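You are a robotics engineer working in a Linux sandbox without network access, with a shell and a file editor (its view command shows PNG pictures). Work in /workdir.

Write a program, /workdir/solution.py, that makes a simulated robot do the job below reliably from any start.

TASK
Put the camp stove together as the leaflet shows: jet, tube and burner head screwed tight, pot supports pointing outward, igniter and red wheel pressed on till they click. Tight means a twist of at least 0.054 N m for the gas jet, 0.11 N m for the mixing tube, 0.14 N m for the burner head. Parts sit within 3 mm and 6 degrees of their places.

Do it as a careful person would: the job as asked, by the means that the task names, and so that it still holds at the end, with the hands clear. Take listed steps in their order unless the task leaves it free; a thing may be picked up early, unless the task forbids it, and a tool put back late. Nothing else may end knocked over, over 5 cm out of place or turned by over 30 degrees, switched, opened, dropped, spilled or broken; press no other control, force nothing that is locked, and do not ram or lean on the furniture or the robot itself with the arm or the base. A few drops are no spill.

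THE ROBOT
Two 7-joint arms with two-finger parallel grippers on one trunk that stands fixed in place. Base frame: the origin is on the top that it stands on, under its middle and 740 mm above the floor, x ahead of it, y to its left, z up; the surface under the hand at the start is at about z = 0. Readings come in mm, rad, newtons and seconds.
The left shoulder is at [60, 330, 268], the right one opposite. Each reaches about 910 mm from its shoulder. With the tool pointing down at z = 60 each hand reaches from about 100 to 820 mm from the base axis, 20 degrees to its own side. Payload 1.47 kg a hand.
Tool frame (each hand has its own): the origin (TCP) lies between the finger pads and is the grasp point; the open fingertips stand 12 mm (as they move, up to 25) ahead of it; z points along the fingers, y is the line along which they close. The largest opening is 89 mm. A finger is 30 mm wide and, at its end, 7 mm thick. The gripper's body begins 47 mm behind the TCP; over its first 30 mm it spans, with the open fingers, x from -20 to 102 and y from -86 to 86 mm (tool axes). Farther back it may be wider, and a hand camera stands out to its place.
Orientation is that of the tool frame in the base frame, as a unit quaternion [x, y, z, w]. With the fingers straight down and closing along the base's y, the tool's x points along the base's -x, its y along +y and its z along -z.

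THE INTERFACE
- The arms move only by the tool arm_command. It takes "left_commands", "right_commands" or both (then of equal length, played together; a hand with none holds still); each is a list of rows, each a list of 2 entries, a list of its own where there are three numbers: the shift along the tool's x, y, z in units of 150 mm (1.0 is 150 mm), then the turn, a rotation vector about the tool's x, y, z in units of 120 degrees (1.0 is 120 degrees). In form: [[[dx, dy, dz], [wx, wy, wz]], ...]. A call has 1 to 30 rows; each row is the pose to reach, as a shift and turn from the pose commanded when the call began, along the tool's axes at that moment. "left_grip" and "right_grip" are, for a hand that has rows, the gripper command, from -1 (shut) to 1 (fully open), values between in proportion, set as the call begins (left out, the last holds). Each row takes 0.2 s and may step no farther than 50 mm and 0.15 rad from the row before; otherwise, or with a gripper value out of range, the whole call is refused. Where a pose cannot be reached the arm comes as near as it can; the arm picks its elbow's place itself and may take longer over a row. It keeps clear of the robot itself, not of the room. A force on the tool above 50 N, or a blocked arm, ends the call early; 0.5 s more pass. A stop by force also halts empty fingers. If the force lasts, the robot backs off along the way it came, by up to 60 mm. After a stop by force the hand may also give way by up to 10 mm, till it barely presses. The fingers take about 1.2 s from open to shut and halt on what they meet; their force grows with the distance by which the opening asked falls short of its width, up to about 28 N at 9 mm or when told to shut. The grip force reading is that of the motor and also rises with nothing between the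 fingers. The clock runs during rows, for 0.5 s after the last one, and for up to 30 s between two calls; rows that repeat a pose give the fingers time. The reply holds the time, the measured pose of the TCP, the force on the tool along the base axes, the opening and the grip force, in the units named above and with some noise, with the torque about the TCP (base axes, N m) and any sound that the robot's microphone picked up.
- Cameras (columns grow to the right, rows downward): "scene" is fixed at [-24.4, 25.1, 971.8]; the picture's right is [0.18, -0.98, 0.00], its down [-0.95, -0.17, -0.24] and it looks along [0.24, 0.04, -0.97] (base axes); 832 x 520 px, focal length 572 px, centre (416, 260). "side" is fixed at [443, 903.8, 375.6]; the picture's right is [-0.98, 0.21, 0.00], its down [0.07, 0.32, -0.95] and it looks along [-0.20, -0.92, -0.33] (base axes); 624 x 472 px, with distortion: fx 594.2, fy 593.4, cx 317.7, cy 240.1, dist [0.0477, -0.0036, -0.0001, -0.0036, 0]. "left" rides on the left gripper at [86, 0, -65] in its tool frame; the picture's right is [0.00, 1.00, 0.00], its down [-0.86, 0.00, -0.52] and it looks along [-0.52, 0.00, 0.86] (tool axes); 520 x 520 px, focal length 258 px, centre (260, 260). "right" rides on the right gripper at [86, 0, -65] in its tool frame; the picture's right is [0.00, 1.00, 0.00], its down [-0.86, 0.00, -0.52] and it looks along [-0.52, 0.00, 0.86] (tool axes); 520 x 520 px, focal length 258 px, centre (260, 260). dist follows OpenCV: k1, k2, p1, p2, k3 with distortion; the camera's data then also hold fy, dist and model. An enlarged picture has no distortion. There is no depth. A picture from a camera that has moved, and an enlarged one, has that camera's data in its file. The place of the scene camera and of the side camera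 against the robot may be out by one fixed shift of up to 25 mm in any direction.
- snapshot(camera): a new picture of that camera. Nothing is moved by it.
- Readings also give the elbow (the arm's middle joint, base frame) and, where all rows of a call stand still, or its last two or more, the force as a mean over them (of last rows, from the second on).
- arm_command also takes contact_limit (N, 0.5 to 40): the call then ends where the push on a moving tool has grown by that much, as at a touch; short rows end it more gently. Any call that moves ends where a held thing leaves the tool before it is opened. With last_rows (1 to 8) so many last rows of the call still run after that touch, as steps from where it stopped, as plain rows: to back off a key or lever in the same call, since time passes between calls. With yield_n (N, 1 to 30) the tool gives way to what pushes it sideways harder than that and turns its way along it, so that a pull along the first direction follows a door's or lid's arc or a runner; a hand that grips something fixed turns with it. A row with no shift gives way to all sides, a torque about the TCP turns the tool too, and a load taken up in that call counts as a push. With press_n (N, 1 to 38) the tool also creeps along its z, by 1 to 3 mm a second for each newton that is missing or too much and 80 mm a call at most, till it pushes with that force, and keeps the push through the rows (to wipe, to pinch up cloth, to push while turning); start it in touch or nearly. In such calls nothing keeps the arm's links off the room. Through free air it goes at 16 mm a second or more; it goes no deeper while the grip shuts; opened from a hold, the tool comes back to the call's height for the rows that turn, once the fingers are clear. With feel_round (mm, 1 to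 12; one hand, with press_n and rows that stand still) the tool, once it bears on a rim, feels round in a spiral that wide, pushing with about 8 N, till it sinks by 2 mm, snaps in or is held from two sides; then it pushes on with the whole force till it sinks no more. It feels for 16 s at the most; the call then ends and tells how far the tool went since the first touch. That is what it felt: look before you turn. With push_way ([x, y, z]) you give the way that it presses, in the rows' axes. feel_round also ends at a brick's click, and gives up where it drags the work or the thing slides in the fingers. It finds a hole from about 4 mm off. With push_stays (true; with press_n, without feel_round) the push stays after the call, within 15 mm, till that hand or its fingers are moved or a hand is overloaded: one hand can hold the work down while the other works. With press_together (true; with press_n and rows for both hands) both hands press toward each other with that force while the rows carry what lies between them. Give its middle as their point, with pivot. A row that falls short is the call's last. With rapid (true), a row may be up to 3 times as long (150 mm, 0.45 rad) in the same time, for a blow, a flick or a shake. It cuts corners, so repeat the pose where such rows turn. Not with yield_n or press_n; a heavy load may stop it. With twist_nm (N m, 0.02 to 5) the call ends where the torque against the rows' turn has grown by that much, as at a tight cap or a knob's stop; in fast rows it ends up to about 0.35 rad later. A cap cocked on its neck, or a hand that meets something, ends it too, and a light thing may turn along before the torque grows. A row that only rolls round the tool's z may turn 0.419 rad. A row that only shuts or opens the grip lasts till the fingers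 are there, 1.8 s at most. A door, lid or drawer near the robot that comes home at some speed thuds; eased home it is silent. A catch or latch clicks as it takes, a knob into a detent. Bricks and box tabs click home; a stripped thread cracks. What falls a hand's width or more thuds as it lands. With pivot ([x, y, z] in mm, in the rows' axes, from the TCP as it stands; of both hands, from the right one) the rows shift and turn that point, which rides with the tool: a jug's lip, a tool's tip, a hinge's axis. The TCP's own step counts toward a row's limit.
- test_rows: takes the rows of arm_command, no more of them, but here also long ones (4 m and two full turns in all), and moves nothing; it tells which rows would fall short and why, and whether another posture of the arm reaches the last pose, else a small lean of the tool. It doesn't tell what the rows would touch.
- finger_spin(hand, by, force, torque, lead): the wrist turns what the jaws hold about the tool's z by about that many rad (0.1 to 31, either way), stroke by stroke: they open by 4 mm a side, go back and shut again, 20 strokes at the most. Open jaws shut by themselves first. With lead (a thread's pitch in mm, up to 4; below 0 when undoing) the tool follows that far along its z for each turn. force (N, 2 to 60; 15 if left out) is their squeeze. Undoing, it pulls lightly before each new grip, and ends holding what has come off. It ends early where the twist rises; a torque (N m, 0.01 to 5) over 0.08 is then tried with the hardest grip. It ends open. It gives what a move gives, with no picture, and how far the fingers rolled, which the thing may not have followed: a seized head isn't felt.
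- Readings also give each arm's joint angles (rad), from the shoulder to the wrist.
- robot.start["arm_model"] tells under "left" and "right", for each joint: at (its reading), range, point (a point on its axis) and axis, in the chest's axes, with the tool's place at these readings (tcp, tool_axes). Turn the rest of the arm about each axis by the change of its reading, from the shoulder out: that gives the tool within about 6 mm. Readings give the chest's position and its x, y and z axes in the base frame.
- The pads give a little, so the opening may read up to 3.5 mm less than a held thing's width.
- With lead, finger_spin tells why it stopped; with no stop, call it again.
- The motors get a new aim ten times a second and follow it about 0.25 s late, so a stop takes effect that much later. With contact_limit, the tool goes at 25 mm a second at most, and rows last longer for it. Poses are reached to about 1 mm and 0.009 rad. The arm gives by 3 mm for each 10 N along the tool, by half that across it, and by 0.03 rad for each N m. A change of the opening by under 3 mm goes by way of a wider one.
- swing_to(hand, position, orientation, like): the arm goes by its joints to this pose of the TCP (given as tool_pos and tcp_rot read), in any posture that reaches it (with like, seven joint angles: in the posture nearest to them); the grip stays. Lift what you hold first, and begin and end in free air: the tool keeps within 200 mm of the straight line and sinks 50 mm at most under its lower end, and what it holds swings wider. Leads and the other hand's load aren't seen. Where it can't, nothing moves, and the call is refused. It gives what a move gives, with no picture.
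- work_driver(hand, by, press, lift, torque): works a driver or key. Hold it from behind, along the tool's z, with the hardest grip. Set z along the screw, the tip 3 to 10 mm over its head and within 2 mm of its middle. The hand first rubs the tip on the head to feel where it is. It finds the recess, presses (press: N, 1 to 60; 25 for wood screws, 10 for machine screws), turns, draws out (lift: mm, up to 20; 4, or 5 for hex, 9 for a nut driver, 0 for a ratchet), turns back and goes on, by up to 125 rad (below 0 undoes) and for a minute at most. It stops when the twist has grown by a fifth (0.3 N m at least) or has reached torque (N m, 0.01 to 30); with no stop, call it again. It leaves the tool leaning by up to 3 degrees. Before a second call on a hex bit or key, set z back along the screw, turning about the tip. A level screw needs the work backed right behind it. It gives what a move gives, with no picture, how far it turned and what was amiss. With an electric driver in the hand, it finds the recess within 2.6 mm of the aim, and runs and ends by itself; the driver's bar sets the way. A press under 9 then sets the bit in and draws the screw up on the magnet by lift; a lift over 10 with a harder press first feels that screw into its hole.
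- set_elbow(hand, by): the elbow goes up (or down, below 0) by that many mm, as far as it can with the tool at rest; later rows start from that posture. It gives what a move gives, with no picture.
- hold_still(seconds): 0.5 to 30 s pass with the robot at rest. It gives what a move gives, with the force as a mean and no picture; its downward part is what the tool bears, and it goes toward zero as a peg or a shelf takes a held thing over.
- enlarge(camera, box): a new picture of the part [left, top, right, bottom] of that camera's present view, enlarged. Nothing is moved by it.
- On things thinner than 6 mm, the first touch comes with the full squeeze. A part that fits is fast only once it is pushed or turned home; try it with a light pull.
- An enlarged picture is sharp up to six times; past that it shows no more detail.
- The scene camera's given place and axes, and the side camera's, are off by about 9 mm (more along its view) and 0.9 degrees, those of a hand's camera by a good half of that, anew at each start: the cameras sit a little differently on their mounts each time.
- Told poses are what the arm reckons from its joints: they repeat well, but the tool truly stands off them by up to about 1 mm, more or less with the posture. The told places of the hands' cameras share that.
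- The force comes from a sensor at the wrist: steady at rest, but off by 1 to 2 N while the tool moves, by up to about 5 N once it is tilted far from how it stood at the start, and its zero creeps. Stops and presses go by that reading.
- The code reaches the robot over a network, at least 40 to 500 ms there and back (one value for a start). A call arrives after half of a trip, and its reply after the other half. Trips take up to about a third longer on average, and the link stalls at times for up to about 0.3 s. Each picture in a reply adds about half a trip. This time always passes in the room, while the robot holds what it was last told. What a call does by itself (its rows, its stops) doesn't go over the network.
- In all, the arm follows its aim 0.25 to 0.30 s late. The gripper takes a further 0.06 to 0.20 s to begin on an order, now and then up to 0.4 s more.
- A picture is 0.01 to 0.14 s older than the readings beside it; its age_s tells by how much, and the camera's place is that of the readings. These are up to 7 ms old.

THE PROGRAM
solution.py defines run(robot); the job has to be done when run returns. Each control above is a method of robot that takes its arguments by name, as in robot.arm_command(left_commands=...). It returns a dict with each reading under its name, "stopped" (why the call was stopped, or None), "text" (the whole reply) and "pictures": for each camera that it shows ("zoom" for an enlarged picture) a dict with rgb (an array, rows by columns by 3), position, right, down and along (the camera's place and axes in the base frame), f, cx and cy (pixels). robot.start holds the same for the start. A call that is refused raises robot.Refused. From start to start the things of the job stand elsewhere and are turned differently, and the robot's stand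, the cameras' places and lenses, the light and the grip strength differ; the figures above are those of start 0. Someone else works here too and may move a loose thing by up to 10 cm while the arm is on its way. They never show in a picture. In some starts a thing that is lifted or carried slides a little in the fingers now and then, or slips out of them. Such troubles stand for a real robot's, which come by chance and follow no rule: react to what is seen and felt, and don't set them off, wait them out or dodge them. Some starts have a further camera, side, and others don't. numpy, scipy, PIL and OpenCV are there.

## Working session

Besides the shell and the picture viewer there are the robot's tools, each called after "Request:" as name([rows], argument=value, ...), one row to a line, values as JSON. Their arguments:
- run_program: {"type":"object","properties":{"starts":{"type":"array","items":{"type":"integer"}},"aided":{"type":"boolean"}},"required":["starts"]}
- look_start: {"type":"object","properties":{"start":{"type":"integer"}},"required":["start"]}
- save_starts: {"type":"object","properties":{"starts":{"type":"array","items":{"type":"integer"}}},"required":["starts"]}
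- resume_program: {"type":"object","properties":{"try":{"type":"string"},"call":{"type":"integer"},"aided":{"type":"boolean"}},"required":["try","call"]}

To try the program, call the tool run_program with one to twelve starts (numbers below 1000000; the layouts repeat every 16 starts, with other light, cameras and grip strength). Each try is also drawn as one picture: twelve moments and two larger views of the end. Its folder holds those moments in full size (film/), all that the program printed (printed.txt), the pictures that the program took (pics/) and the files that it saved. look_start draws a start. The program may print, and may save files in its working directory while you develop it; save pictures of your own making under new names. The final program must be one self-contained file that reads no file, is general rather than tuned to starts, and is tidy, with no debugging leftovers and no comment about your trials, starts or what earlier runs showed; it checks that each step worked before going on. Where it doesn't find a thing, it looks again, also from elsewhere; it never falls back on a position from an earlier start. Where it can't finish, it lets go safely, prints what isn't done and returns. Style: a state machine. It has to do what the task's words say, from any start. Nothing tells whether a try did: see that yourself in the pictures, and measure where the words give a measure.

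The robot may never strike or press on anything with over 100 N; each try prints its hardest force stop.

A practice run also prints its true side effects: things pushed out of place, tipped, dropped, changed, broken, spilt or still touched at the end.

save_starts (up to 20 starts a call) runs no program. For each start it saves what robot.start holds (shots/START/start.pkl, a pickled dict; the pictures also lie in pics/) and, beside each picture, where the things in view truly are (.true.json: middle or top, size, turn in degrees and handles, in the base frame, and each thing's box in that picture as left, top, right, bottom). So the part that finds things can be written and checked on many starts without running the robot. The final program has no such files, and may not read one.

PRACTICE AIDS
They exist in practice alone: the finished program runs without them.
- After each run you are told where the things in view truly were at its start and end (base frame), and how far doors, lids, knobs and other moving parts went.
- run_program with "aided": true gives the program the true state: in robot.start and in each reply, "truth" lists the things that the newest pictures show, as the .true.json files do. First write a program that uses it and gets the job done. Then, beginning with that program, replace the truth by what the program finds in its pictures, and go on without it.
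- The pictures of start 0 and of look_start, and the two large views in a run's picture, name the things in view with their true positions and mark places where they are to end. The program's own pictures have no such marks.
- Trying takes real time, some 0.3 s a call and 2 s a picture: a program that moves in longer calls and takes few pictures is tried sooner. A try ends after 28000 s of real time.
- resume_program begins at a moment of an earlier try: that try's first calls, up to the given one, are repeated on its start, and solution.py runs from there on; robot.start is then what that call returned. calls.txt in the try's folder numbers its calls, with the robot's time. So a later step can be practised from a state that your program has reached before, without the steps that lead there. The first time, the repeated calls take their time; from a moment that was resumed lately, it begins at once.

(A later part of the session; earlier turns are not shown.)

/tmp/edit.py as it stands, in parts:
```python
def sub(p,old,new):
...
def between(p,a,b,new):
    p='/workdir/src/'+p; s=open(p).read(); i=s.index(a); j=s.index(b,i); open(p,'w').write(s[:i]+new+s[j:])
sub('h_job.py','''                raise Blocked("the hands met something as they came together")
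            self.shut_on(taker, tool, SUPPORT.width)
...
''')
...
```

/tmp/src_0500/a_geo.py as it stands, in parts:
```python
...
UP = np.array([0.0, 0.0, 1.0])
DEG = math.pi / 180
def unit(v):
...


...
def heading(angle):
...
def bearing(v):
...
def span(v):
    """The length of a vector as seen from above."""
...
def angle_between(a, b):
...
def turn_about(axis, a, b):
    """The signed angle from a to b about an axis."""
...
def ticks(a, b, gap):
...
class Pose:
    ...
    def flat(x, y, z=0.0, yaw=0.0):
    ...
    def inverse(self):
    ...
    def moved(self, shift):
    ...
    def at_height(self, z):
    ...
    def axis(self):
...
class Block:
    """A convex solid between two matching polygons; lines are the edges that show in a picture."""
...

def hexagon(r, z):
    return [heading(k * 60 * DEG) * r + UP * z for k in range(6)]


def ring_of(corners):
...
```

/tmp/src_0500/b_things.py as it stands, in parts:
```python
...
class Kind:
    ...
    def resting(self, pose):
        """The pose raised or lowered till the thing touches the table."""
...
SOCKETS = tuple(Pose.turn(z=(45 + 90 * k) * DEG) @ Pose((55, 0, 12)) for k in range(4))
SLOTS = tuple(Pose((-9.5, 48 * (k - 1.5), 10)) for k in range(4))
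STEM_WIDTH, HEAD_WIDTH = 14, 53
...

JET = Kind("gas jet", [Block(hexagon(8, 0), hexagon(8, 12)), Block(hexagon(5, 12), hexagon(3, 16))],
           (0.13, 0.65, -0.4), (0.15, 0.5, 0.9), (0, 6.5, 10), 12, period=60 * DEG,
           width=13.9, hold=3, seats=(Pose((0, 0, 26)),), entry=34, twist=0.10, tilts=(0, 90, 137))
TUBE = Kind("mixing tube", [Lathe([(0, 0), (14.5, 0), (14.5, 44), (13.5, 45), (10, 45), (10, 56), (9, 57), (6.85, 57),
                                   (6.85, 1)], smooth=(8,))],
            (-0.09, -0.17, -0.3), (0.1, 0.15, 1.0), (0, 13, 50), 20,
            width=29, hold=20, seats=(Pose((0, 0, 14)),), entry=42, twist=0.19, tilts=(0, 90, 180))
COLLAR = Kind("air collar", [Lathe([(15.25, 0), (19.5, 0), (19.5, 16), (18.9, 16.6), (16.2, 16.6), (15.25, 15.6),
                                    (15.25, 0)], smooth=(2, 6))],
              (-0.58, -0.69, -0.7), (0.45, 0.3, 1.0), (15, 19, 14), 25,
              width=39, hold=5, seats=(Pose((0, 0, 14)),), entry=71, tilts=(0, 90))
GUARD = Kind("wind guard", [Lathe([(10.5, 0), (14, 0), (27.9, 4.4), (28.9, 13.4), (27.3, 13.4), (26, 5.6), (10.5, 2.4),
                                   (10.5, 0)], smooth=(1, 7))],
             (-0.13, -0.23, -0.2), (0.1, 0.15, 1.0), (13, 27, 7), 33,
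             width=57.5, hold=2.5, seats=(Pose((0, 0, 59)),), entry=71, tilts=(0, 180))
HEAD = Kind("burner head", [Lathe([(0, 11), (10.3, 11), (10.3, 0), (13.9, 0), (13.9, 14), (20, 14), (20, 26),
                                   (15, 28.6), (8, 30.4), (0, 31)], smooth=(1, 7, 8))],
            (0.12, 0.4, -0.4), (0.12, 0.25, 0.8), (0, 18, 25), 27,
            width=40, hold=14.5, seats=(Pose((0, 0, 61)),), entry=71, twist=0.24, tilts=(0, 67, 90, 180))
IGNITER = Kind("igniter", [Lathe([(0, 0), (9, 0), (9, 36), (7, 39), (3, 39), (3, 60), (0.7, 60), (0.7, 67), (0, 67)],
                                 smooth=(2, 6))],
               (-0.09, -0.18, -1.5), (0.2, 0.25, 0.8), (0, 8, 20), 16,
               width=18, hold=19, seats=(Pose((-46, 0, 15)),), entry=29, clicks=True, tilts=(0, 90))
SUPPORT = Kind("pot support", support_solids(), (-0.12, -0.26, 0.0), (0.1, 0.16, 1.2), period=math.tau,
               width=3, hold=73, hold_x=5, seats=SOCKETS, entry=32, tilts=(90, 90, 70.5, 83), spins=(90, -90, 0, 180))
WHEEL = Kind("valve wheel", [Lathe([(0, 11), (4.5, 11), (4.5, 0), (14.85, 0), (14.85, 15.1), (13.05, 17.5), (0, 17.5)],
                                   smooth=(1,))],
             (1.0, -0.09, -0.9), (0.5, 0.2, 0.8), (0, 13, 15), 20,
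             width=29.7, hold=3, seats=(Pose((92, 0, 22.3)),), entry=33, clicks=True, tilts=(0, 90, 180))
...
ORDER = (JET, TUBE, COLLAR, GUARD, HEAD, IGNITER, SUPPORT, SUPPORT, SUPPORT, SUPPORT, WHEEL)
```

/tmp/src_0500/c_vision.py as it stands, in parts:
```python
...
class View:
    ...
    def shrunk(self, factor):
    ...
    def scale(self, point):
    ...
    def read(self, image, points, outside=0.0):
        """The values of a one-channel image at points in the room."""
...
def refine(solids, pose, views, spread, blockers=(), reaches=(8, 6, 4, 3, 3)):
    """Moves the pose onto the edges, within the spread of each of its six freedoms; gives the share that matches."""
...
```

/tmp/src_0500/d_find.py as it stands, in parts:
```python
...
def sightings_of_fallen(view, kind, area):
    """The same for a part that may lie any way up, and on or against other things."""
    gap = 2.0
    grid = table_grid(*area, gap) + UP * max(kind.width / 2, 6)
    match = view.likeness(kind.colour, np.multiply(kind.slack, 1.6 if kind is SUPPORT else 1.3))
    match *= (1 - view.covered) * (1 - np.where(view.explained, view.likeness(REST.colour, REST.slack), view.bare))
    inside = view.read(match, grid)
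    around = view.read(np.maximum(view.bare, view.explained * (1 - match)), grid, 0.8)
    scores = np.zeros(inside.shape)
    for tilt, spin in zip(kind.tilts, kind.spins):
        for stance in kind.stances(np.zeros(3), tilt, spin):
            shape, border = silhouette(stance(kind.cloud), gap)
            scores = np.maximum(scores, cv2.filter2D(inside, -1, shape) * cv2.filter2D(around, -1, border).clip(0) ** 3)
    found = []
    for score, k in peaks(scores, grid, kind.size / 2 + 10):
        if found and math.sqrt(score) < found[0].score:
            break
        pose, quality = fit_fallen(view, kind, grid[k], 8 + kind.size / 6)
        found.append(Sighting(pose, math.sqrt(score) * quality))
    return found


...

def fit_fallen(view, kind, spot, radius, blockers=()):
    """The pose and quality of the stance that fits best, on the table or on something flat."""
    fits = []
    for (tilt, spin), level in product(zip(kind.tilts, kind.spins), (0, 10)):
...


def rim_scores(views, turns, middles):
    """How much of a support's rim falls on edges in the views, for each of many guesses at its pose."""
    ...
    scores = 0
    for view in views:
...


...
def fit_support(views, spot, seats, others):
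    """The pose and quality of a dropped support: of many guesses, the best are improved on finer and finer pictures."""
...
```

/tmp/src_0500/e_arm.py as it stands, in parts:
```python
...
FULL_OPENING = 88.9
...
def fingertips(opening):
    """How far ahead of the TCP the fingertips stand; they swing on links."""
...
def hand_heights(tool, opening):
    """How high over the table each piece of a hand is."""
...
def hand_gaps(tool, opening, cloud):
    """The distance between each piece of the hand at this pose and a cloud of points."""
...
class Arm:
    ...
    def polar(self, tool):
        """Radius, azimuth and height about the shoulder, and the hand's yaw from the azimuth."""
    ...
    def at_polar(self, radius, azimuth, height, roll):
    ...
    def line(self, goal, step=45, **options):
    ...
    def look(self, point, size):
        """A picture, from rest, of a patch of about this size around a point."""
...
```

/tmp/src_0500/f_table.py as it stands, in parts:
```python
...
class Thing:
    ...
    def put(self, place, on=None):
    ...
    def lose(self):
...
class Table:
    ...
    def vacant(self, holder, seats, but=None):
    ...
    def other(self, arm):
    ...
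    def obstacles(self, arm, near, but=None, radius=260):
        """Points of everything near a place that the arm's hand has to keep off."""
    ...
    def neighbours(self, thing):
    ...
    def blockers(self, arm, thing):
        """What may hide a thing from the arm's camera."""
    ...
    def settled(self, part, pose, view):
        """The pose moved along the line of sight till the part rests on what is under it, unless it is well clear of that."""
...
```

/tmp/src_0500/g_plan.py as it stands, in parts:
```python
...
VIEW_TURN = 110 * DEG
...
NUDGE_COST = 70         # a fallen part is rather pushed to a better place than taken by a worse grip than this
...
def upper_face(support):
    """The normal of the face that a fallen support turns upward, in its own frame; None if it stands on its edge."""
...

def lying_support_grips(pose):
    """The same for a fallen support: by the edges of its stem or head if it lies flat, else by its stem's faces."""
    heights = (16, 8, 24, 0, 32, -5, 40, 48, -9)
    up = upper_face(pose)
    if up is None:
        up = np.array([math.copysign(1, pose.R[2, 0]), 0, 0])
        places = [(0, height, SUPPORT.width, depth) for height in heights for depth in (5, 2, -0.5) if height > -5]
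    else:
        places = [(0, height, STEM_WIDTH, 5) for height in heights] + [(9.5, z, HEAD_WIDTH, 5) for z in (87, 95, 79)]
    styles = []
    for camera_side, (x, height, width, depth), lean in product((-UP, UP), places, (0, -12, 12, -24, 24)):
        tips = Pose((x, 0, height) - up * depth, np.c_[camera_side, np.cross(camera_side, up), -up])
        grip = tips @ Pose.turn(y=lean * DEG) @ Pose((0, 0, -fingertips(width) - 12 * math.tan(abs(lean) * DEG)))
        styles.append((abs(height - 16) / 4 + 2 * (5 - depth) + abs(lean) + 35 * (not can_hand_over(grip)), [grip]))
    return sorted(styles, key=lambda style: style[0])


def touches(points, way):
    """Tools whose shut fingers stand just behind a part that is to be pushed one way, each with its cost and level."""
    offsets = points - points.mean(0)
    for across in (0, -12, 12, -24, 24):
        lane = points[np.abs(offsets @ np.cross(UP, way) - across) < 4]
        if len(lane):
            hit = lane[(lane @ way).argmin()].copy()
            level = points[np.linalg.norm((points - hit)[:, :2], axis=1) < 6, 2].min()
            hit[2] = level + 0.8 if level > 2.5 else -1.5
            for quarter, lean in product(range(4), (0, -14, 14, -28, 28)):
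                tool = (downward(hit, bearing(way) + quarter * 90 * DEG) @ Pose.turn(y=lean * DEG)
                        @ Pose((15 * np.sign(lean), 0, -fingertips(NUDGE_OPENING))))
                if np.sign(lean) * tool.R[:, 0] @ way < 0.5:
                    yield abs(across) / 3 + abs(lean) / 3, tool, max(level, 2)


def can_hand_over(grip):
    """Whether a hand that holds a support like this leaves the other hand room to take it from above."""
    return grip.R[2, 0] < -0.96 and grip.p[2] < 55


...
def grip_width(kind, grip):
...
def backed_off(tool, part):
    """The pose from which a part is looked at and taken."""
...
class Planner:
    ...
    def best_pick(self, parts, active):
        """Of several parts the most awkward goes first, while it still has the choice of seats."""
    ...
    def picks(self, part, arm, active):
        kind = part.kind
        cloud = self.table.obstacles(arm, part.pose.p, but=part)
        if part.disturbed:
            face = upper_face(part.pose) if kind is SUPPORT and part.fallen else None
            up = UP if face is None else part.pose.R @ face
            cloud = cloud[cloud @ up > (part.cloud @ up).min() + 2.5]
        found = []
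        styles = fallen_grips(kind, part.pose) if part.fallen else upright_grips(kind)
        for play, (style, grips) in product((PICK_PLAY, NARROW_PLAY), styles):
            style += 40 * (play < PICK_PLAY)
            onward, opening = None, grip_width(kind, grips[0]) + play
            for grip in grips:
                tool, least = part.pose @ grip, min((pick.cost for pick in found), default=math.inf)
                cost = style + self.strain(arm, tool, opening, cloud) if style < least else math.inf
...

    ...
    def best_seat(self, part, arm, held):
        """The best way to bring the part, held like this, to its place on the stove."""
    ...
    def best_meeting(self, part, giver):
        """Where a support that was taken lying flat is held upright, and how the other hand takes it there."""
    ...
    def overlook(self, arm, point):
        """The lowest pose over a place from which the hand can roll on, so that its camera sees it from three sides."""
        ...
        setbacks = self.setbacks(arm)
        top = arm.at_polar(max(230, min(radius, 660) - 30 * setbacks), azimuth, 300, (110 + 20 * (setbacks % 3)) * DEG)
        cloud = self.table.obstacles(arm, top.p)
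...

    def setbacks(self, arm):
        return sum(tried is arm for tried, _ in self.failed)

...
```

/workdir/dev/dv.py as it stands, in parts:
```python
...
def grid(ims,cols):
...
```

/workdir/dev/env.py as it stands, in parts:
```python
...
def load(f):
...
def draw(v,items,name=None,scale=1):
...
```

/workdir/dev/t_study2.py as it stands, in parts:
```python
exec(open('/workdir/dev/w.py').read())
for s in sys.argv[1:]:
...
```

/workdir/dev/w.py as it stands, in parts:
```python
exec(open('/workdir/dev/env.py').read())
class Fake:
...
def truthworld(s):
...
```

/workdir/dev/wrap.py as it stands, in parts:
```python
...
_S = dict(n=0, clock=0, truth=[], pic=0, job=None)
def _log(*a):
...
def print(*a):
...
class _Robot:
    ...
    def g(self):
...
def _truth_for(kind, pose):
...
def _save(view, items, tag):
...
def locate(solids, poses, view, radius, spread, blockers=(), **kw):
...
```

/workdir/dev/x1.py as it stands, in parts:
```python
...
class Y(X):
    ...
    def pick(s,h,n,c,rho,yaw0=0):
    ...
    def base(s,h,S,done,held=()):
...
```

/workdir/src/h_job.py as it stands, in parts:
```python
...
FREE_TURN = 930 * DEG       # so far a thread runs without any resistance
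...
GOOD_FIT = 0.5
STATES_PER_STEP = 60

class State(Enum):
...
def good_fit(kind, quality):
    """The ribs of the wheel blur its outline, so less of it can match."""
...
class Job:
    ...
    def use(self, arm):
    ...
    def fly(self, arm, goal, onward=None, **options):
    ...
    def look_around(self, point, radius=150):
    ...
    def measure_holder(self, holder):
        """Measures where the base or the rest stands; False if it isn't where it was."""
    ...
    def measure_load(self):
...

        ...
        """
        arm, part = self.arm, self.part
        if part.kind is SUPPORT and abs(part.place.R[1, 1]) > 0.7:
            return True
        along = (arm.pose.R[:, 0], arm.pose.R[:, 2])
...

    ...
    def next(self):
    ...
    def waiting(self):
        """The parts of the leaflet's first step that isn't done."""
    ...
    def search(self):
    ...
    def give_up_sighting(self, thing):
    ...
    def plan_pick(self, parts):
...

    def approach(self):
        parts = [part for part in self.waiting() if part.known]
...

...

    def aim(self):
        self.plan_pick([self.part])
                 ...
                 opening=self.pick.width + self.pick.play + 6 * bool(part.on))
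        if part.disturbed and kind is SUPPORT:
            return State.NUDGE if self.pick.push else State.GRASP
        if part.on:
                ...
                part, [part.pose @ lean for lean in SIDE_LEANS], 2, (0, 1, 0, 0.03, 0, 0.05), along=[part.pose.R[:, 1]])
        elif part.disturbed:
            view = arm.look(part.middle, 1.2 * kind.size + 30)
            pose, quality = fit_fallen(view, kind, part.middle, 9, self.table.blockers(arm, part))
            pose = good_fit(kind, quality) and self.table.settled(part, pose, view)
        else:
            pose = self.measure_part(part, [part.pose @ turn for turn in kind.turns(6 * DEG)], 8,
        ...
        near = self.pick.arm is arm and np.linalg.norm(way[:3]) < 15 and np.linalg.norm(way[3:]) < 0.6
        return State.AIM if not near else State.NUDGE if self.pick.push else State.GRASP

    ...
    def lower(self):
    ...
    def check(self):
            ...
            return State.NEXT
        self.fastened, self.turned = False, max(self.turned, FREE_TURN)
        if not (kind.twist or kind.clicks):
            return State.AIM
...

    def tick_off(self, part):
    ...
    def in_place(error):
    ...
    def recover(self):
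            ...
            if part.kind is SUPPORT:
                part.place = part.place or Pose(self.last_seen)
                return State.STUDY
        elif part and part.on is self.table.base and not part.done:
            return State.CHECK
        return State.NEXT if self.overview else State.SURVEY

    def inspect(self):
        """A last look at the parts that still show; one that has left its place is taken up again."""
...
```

```bash
cd /workdir && cp -r src /tmp/src_0545 && cat /tmp/e.py - > /tmp/edit.py <<'EOF'
sub('a_geo.py','''def hexagon(r, z):
    return [heading(k * 60 * DEG) * r + UP * z for k in range(6)]''','''def hexagon(r, z, turn=0):
    return [heading((k * 60 + turn) * DEG) * r + UP * z for k in range(6)]''')
sub('b_things.py','''JET = Kind("gas jet", [Block(hexagon(8, 0), hexagon(8, 12)), Block(hexagon(5, 12), hexagon(3, 16))],
''','''JET = Kind("gas jet", [Block(hexagon(8, 0), hexagon(8, 12)), Block(hexagon(5, 12), hexagon(3, 16)),
                       Block(hexagon(4, 0), hexagon(4, 1), lines=ring_of(hexagon(4.5, 0, 30)))],
''')
sub('b_things.py','''entry=34, twist=0.10, tilts=(0, 90, 137))''','''entry=34, twist=0.10,
           tilts=(0, 90, 137, 141), spins=(30, 30, 30, 60))''')

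sub('d_find.py','''        pose, quality = fit_fallen(view, kind, grid[k], 8 + kind.size / 6)
''','''        pose, quality = stance_fits(view, kind, grid[k])[0]
''')
between('d_find.py','def fit_fallen(','def rim_scores(','''def stance_fits(view, kind, spot, blockers=()):
    """The pose and quality of each stance's fit, on the table or on something flat; the likeliest first."""
    fits = []
    for (tilt, spin), level in product(zip(kind.tilts, kind.spins), (0, 10)):
        stances = [stance.moved(UP * level) for stance in kind.stances(spot, tilt, spin)]
        spread = (5, 5, 5, 0.12, 0.12, 0.3 * bool(kind.period)) if spin % 180 else (3, 5, 5, 0.12, 0.01, 0.01)
        pose, quality = locate(kind.solids, stances, view, 8 + kind.size / 6, spread, blockers, steps=8)
        fits.append((quality + 0.04 * ((tilt == 0) + (level == 0)), pose, quality))
    return [(straightened(pose), quality) for _, pose, quality in sorted(fits, key=lambda fit: -fit[0])]


def straightened(pose):
    return Pose.flat(*pose.p, pose.yaw) if pose.axis[2] > math.cos(6 * DEG) else pose


def fit_dropped(views, kind, spot, blockers):
    """The pose and quality of a dropped part: what fits one view is moved along its line of sight till it fits all."""
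    spread = (4, 4, 4, 0.2, 0.2, 0.4 * bool(kind.period))
    coarse = [view.shrunk(min(1, 2 / view.scale(spot))) for view in views]
    fits = []
    for k, view in enumerate(views):
        for pose, _ in stance_fits(view, kind, spot, blockers)[:4]:
            shifts = np.outer(ticks(-20, 20, 0.7), unit(view.camera.p - pose(kind.middle)))
            for shifted in search(kind.solids, [pose], coarse[k - 1], shifts, blockers, keep=2):
                fits.append(refine(kind.solids, shifted, coarse, spread, blockers, (5, 4, 3)))
    fits = [refine(kind.solids, pose, views, spread, blockers) for pose, _ in sorted(fits, key=lambda fit: -fit[1])[:6]]
    pose, quality = max(fits, key=lambda fit: fit[1] + 0.03 * (fit[0].axis[2] > 0.99), default=(Pose(spot), 0))
    return straightened(pose), quality


''')

between('g_plan.py','def lying_support_grips(','def touches(','''def lying_support_grips(pose):
    """The same for a fallen support: by the edges of its stem or head if it lies flat, else by its stem's faces.

    If one edge lies higher than the other, the hand stays level or follows that roll.
    """
    heights, rolls = (16, 8, 24, 0, 32, -5, 40, 48, -9), [0]
    face = upper_face(pose)
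    if face is None:
        face = np.array([math.copysign(1, pose.R[2, 0]), 0, 0])
        places = [(0, height, SUPPORT.width, depth) for height in heights for depth in (5, 2, -0.5) if height > -5]
    else:
        places = [(0, height, STEM_WIDTH, 5) for height in heights] + [(9.5, z, HEAD_WIDTH, 5) for z in (87, 95, 79)]
        level = np.clip(turn_about(UP, face, pose.R[2]), -25 * DEG, 25 * DEG)
        rolls = [level] + [0] * int(abs(level) > 5 * DEG)
    styles = []
    for camera_side, roll, (x, height, width, depth), lean in product((-UP, UP), rolls, places, (0, -12, 12, -24, 24)):
        up = Pose.turn(z=roll)(face)
        tips = Pose((x, 0, height) - up * (depth + width / 2 * abs(math.sin(roll))),
                    np.c_[camera_side, np.cross(camera_side, up), -up])
        grip = tips @ Pose.turn(y=lean * DEG) @ Pose((0, 0, -fingertips(width) - 12 * math.tan(abs(lean) * DEG)))
        too_deep = max(0, -3.5 - hand_heights(pose @ grip, width)[0])
        if too_deep < 3:
            cost = abs(height - 16) / 4 + 2 * (5 - depth) + abs(lean) + 35 * (not can_hand_over(grip))
            styles.append((cost + 6 * (roll != rolls[0]), [grip @ Pose((0, 0, -too_deep))]))
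    return sorted(styles, key=lambda style: style[0])


def above_ground(cloud, part, tool):
    """The cloud less what a dropped part lies on, which the fingers may touch."""
    up = UP
    if part.kind is SUPPORT and part.fallen and upper_face(part.pose) is not None:
        up = unit(np.cross(part.pose.axis, tool.R[:, 1]))
        up *= math.copysign(1, up[2])
    return cloud[cloud @ up > (part.cloud @ up).min() + 2.5]


''')
sub('g_plan.py','''        cloud = self.table.obstacles(arm, part.pose.p, but=part)
        if part.disturbed:
            face = upper_face(part.pose) if kind is SUPPORT and part.fallen else None
            up = UP if face is None else part.pose.R @ face
            cloud = cloud[cloud @ up > (part.cloud @ up).min() + 2.5]
        found = []
''','''        around = self.table.obstacles(arm, part.pose.p, but=part)
        found = []
''')
sub('g_plan.py','''            onward, opening = None, grip_width(kind, grips[0]) + play
''','''            onward, opening = None, grip_width(kind, grips[0]) + play
            cloud = above_ground(around, part, part.pose @ grips[0]) if part.disturbed else around
''')
between('g_plan.py','''        top = arm.at_polar(max(230, min(radius, 660)''','''    def setbacks(''','''        poses = [arm.at_polar(max(230, min(radius, 660) - 30 * setbacks - back), azimuth, height,
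                              (110 + 20 * (setbacks % 3)) * DEG) for back in (0, 60, 120) for height in (140, 200, 250)]
        cloud = self.table.obstacles(arm, poses[0].p, radius=330)
        return next((pose for pose in poses if all(hand_gaps(pose @ Pose.turn(z=turn), FULL_OPENING, cloud).min() > 25
                                                   for turn in ticks(0, 2 * VIEW_TURN, 20 * DEG))), poses[-1].at_height(300))

''')

between('h_job.py','    def approach(self):','    def aim(self):','''    def hover(self, least_height):
        """Brings the handier arm to where it overlooks a dropped part."""
        spot = self.part.middle
        self.use(min(self.arms, key=lambda arm: abs(span(spot - arm.shoulder) - 380) + 60 * (arm is not self.arm)
                     + 60 * self.planner.setbacks(arm)))
        self.goal = self.planner.overlook(self.arm, spot)
        self.fly(self.arm, self.goal.at_height(max(self.goal.p[2], least_height)), opening=FULL_OPENING)

    def approach(self):
        parts = [part for part in self.waiting() if part.known]
        sound = [part for part in parts if not part.disturbed]
        self.part = parts[0]
        if sound:
            self.plan_pick(sound)
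            self.use(self.pick.arm)
            self.fly(self.arm, backed_off(self.pick.tool, self.part).at_height(200), self.goal, opening=FULL_OPENING)
        elif self.part.kind is SUPPORT:
            return State.STUDY
        else:
            self.hover(200)
        standing = self.part.on or self.part
        self.last_seen = standing.middle * (1, 1, 0)
        if standing not in self.look_around(self.last_seen):
            print(f"the {standing.kind.name} isn't where it was")
            self.give_up_sighting(standing)
            return State.NEXT
        return State.AIM if sound else State.STUDY

    def study(self):
        """A dropped part may lie or lean any way, so it is looked at from three sides."""
        part, kind, table, spot = self.part, self.part.kind, self.table, self.part.middle
        self.last_seen, part.disturbed = spot * (1, 1, 0), True
        self.hover(0)
        arm, views = self.arm, []
        while len(views) < 3:
            if views:
                arm.roll(VIEW_TURN)
            views.append(arm.look(spot, 1.6 * kind.size + 45))
        holders = [holder for holder in (table.rest, table.base)
                   if holder in table.neighbours(part) and self.measure_holder(holder)]
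        seats = [(holder, holder.pose @ seat) for holder in holders if kind is SUPPORT
                 for seat in table.vacant(holder, SLOTS if holder is table.rest else SOCKETS, but=part)]
        others = [other.shape for other in table.neighbours(part)]
        pose, quality = (fit_support(views, spot, [seat for _, seat in seats], others) if kind is SUPPORT
                         else fit_dropped(views, kind, spot, others))
        if not good_fit(kind, quality):
            self.give_up_sighting(part)
            return State.NEXT
        part.put(pose)
        for holder, seat in seats:
            if span(seat.p - pose.p) < 9 and not part.fallen:
                part.put(holder.pose.inverse() @ pose, holder)
                if holder is table.base and self.in_place(seat.inverse() @ pose):
                    return self.tick_off(part)
        hemmed_in = any(other.known and not other.disturbed for other in self.waiting()) and all(
            pick.cost > NUDGE_COST for hand in self.arms for pick in self.planner.picks(part, hand, arm))
        return State.NEXT if hemmed_in else State.AIM

''')
sub('h_job.py','''        if part.disturbed and kind is SUPPORT:
            return State.NUDGE''','''        if part.disturbed:
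            return State.NUDGE''')
sub('h_job.py','''        elif part.disturbed:
            view = arm.look(part.middle, 1.2 * kind.size + 30)
            pose, quality = fit_fallen(view, kind, part.middle, 9, self.table.blockers(arm, part))
            pose = good_fit(kind, quality) and self.table.settled(part, pose, view)
''','')
sub('h_job.py','''        return State.AIM if not near else State.NUDGE if self.pick.push else State.GRASP''','''        return State.GRASP if near else State.AIM''')
sub('h_job.py','STATES_PER_STEP = 60','STATES_PER_STEP = 84')
EOF
python3 /tmp/edit.py && sed -n '/    def aim/,/    def reach_down/p' src/h_job.py && grep -n "fit_fallen\|doubts\|\.doubt(" src/*.py dev/*.py
```

```text
    def aim(self):
        self.plan_pick([self.part])
        self.use(self.pick.arm)
        arm, part, kind = self.arm, self.part, self.part.kind
        self.fly(arm, backed_off(self.pick.tool, part), self.goal,
                 opening=self.pick.width + self.pick.play + 6 * bool(part.on))
        if part.disturbed:
            return State.NUDGE if self.pick.push else State.GRASP
        if part.on:
            pose = self.measure_holder(part.on) and self.measure_part(
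                part, [part.pose @ lean for lean in SIDE_LEANS], 2, (0, 1, 0, 0.03, 0, 0.05), along=[part.pose.R[:, 1]])
        else:
            pose = self.measure_part(part, [part.pose @ turn for turn in kind.turns(6 * DEG)], 8,
                                     (5, 5, 0, 0, 0, 0.3 * bool(kind.period)))
        if not pose:
            part.disturbed = bool(kind.tilts)
            self.planner.failed.append((arm, self.pick.tool))
            self.doubt(part)
            return State.NEXT
        part.place = part.on.pose.inverse() @ pose if part.on else pose
        self.plan_pick([part])
        way = (arm.aim.inverse() @ backed_off(self.pick.tool, part)).vector()
        near = self.pick.arm is arm and np.linalg.norm(way[:3]) < 15 and np.linalg.norm(way[3:]) < 0.6
        return State.GRASP if near else State.AIM

    def reach_down(self):
src/f_table.py:19:    doubts: int = 0             # how often it has failed to show from close by
src/f_table.py:58:        self.disturbed, self.doubts = bool(self.kind.tilts), 0
src/h_job.py:281:        part.doubts += 1
src/h_job.py:282:        if part.doubts > 3:
src/h_job.py:370:            self.doubt(part)
src/h_job.py:417:                self.doubt(part)
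dev/t_drop.py:21:                part.put(Pose(c)); pose,q=fit_fallen(v,kind,c+(3,-3,0),9,tb.blockers(arm,part)); pose=tb.settled(part,pose,v); part.put(pose)
```

```bash
cd /workdir && cat /tmp/e.py - > /tmp/edit.py <<'EOF'
sub('h_job.py','''        self.fastened, self.turned = False, max(self.turned, FREE_TURN)
''','''        self.fastened, self.turned = False, FREE_TURN
''')
sub('h_job.py','''                part.place = part.place or Pose(self.last_seen)
                return State.STUDY
        elif part and part.on is self.table.base and not part.done:
''','''                part.place = part.place or Pose(self.last_seen)
                return State.STUDY
            if not part.known and base.known and span(base.pose(part.kind.seats[0].p) - self.last_seen) < 15:
                part.put(part.kind.seats[0], base)
                self.fastened = not (part.kind.twist or part.kind.clicks)
        if part and part.on is base and not part.done:
''')
sub('h_job.py','''        arm, part = self.arm, self.part
        self.goal = None
''','''        arm, part, base = self.arm, self.part, self.table.base
        self.goal = None
''')
EOF
python3 /tmp/edit.py
cat > dev/x8.py <<'EOF'


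import pickle
_fit_dropped = fit_dropped
def fit_dropped(views, kind, spot, others):
    pose, q = _fit_dropped(views, kind, spot, others)
    _log(f"   [{_S['n']}] fit {kind.name} STUDY q={q:.2f} mid={pose(kind.middle)} tilt={angle_between(pose.axis, UP)/DEG:.0f}{_truth_for(kind, pose)}")
    _save(views[1], [(kind.solids, pose, others)], "study")
    job = _S['job']
    pickle.dump(dict(views=[(v.rgb, v.camera.p, v.camera.R, v.f, *(v.centre + 0.5)) for v in views], point=spot, truth=_S['truth'], me=job.table.things.index(job.part),
                     things=[(t.kind.name, t.pose.p, t.pose.R) if t.known else None for t in job.table.things]), open(f"study{_S['n']}.pkl", "wb"))
    return pose, q
def run(robot):
    job = _S['job'] = Job(_Robot(robot))
    rng = np.random.default_rng(int(abs(robot.start["left_tool_pos"][0]) * 10) + 1)
    truth = next(t for t in robot.start["truth"] if t["name"] == "stove base")["centre"]
    table = {(188, 23): JET, (275, 114): SUPPORT, (153, 100): IGNITER, (275, 139): TUBE, (308, 76): JET, (214, 46): HEAD, (272, 40): SUPPORT,
             (363, -268): WHEEL, (248, 156): COLLAR, (247, 104): IGNITER, (266, 71): GUARD, (287, 56): SUPPORT}
    kind = table[min(table, key=lambda xy: math.dist(xy, truth[:2]))]
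    try:
        state = State.SURVEY
        while state is not State.APPROACH:
            state = getattr(job, state.name.lower())()
        for t in job.table.things:
            if t.kind in ORDER and t.kind is not kind: t.done = True
        carry, origin = job.carry, []
        def dropping():
            arm, part = job.arm, job.part
            if (kind is SUPPORT and can_hand_over(part.place.inverse())) or not job.planner.best_seat(part, arm, part.place):
                return carry()
            print(f"RECOVERED {kind.name}" if origin else f"first {kind.name}")
            if _S['n'] > 215:
                return State.GIVE_UP
            if not origin: origin.append(arm.aim.p)
            goal = job.table.base.pose.p
            way = unit((goal - origin[0]) * (1, 1, 0))
            spot = goal - way * rng.uniform(85, 115) if kind is SUPPORT else origin[0] + (goal - origin[0]) * rng.uniform(0.1, 0.8)
            r, az, _, roll = arm.polar(Pose(spot, arm.aim.R))
            job.effort = 0; job.planner.failed = []
            job.fly(arm, arm.at_polar(max(r, 230), az, 250 if kind is SUPPORT else 165 + kind.hold + 25, np.clip(roll + rng.uniform(-1, 1), -2.5, 2.5)))
            with suppress(Blocked, Lost): arm.line(arm.aim.moved(way * 45), step=9 if kind is SUPPORT else 15, opening=kind.width + 20)
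            job.last_seen = arm.aim.at_height(0).p
            arm.load = None; arm.squeezing = False; part.lose()
            print("DROPPED")
            return State.RECOVER
        job.carry = dropping
        job.survey = job.next
        job.finish = lambda: None
        job.run()
    except Exception:
        _log(_tb.format_exc()[-300:]); builtins.print(_tb.format_exc()[-200:])
    builtins.print("clock", job.robot.last["clock"], "calls", _S['n'])
_S['limit']=260
EOF
cat > dev/t_roll.py <<'EOF'
exec(open('/workdir/dev/w.py').read())
arms,tb=truthworld(7); pl=Planner(tb)
sup=[t for t in tb.things if t.kind is SUPPORT]
for s,k in zip(sup[:3],SOCKETS): s.put(k,tb.base); s.done=True
part=sup[3]; part.disturbed=True
for roll in (0,15,-15,30):
  for flip in (90,-90):
    P=Pose.turn(z=140*DEG)@Pose.turn(y=85*DEG)@Pose.turn(z=(flip+roll)*DEG)
    P=SUPPORT.resting(P.moved(np.array([230,10,0])-P(SUPPORT.middle)))
    part.put(P); t=time.time()
    pk=pl.best_pick([part],arms[0]); g=P.inverse()@pk.tool
    print(roll,flip,pk.arm.side,round(pk.cost,1),pk.tool.p,'y slope',round(math.degrees(math.asin(pk.tool.R[2,1]))),'tips',hand_heights(pk.tool,pk.width)[0].round(1),pk.push,can_hand_over(g),round(time.time()-t,1))
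    if not pk.push and can_hand_over(g):
        part.put(g.inverse(),pk.arm); print('   meet',pl.best_meeting(part,pk.arm)[0].p)
# single-view and multi-view on the jet pictures
sys.path.insert(0,'/workdir/dev'); from pic import pic
fs=[pic('031_start2010',n) for n in (116,125,130,138,143)]
vs=[load(f) for f in fs]; spot=np.array([500.,139,7]); ims=[]
for v in vs:
    t=time.time(); f=stance_fits(v,JET,spot); print([(round(angle_between(p.axis,UP)/DEG),round(bearing(p.axis)/DEG),round(q,2)) for p,q in f[:4]],round(time.time()-t,1)); ims.append(draw(v,[(JET.solids,f[0][0],())]))
t=time.time(); p,q=fit_dropped(vs[:3],JET,spot,[]); print(p(JET.middle),angle_between(p.axis,UP)/DEG,bearing(p.axis)/DEG,q,time.time()-t)
cv2.imwrite('/tmp/m1.png',np.hstack([i[100:420,100:420] for i in ims]))
EOF
export OMP_NUM_THREADS=1 OPENBLAS_NUM_THREADS=1; python3 dev/t_roll.py
```

```text
0 90 left 7.3 [259.81  -2.61  22.88] y slope 0 tips -3.4 () True 0.2
   meet [360.    20.06 296.  ]
0 -90 left 5.5 [247.59 -17.16  22.88] y slope 0 tips -3.4 () True 0.1
   meet [360.    20.06 296.  ]
15 90 left 7.3 [259.31  -2.62  22.83] y slope 0 tips -3.5 () True 0.2
   meet [364.72  17.63 296.  ]
15 -90 left 5.5 [247.84 -16.95  23.16] y slope 0 tips -3.1 () True 0.2
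   meet [364.72  17.63 296.  ]
-15 90 left 7.2 [259.64  -2.89  23.16] y slope 0 tips -3.1 () True 0.2
   meet [244.72  17.63 296.  ]
-15 -90 left 5.5 [247.52 -16.68  22.83] y slope 0 tips -3.5 () True 0.2
   meet [364.72  17.63 296.  ]
30 90 left 7.6 [259.53  -2.    23.98] y slope 5 tips -3.5 () True 0.2
   meet [358.44  17.87 296.  ]
30 -90 left 5.3 [249.48 -15.14  30.45] y slope 5 tips 3.0 () True 0.2
   meet [358.51  17.04 296.  ]
[(137, -155, 0.94), (92, -62, 0.54), (137, -155, 0.53), (136, -157, 0.47)] 0.7
[(138, -155, 0.87), (140, -148, 0.54), (142, -127, 0.48), (0, 0, 0.34)] 0.7
[(87, -29, 0.33), (140, 81, 0.32), (0, 0, 0.25), (140, 74, 0.29)] 0.7
[(141, -124, 0.69), (141, -131, 0.41), (0, 0, 0.31), (141, -134, 0.37)] 0.7
[(137, -155, 0.91), (135, -154, 0.67), (138, 57, 0.44), (0, 0, 0.29)] 0.7
[498.63 146.61   5.02] 137.70974278848638 -155.06212711277945 0.2989967465400696 2.547200918197632
```

View /tmp/m1.png

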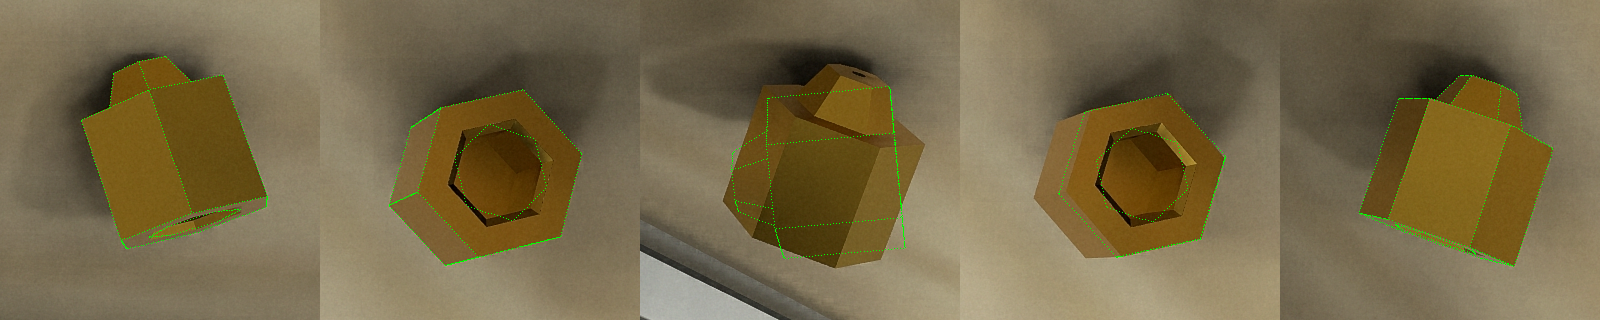

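```bash
cd /workdir && cat /tmp/e.py - > /tmp/edit.py <<'EOF'
sub('a_geo.py','''def hexagon(r, z, turn=0):
    return [heading((k * 60 + turn) * DEG) * r + UP * z for k in range(6)]''','''def hexagon(r, z):
    return [heading(k * 60 * DEG) * r + UP * z for k in range(6)]''')
sub('b_things.py','hexagon(4.5, 0, 30)','hexagon(4.7, 0)')
between('d_find.py','def fit_dropped(','def rim_scores(','''def fit_dropped(views, kind, spot, blockers):
    """The pose and quality of a dropped part: what fits one view is moved along its line of sight till it fits all."""
    def judged(pose):
        spread = (2, 2, 2, 0.02, 0.02, 0.02 * bool(kind.period))
        return pose, np.mean([refine(kind.solids, pose, [view], spread, blockers)[1] for view in views])

    coarse = [view.shrunk(min(1, 2 / view.scale(spot))) for view in views]
    fits = []
    for k, view in enumerate(views):
        for pose, _ in stance_fits(view, kind, spot, blockers)[:4]:
            shifts = np.outer(ticks(-20, 20, 0.7), unit(view.camera.p - pose(kind.middle)))
            fits += [refine(kind.solids, shifted, coarse, (4, 4, 4, 0.2, 0.2, 0.4 * bool(kind.period)), blockers, (5, 4, 3))
                     for shifted in search(kind.solids, [pose], coarse[k - 1], shifts, blockers, keep=2)]
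    fits = [judged(pose) for pose, _ in sorted(fits, key=lambda fit: -fit[1])[:8]]
    pose, quality = max(fits, key=lambda fit: fit[1] + 0.03 * (fit[0].axis[2] > 0.99), default=(Pose(spot), 0))
    return straightened(pose), quality


''')
EOF
python3 /tmp/edit.py; export OMP_NUM_THREADS=1 OPENBLAS_NUM_THREADS=1; python3 dev/t_roll.py | tail -6; ./build.sh dev dev/x8.py; python3 -m pyflakes solution.py | head
```

```text
[(137, -155, 0.98), (137, -155, 0.57), (92, -62, 0.55), (91, 114, 0.48)] 0.7
[(138, -155, 0.92), (139, -150, 0.56), (141, -128, 0.48), (0, 0, 0.34)] 0.7
[(137, 72, 0.31), (88, 46, 0.31), (0, 0, 0.25), (143, 62, 0.29)] 0.7
[(140, -131, 0.58), (141, -118, 0.58), (0, 0, 0.31), (142, -132, 0.32)] 0.7
[(137, -155, 0.91), (137, -155, 0.62), (139, 67, 0.45), (0, 0, 0.29)] 0.7
[500.68 146.63   2.59] 136.23418937214603 -152.56319219199466 0.45887291928132373 2.5601420402526855
2504 solution.py
python3.13: No module named pyflakes
```

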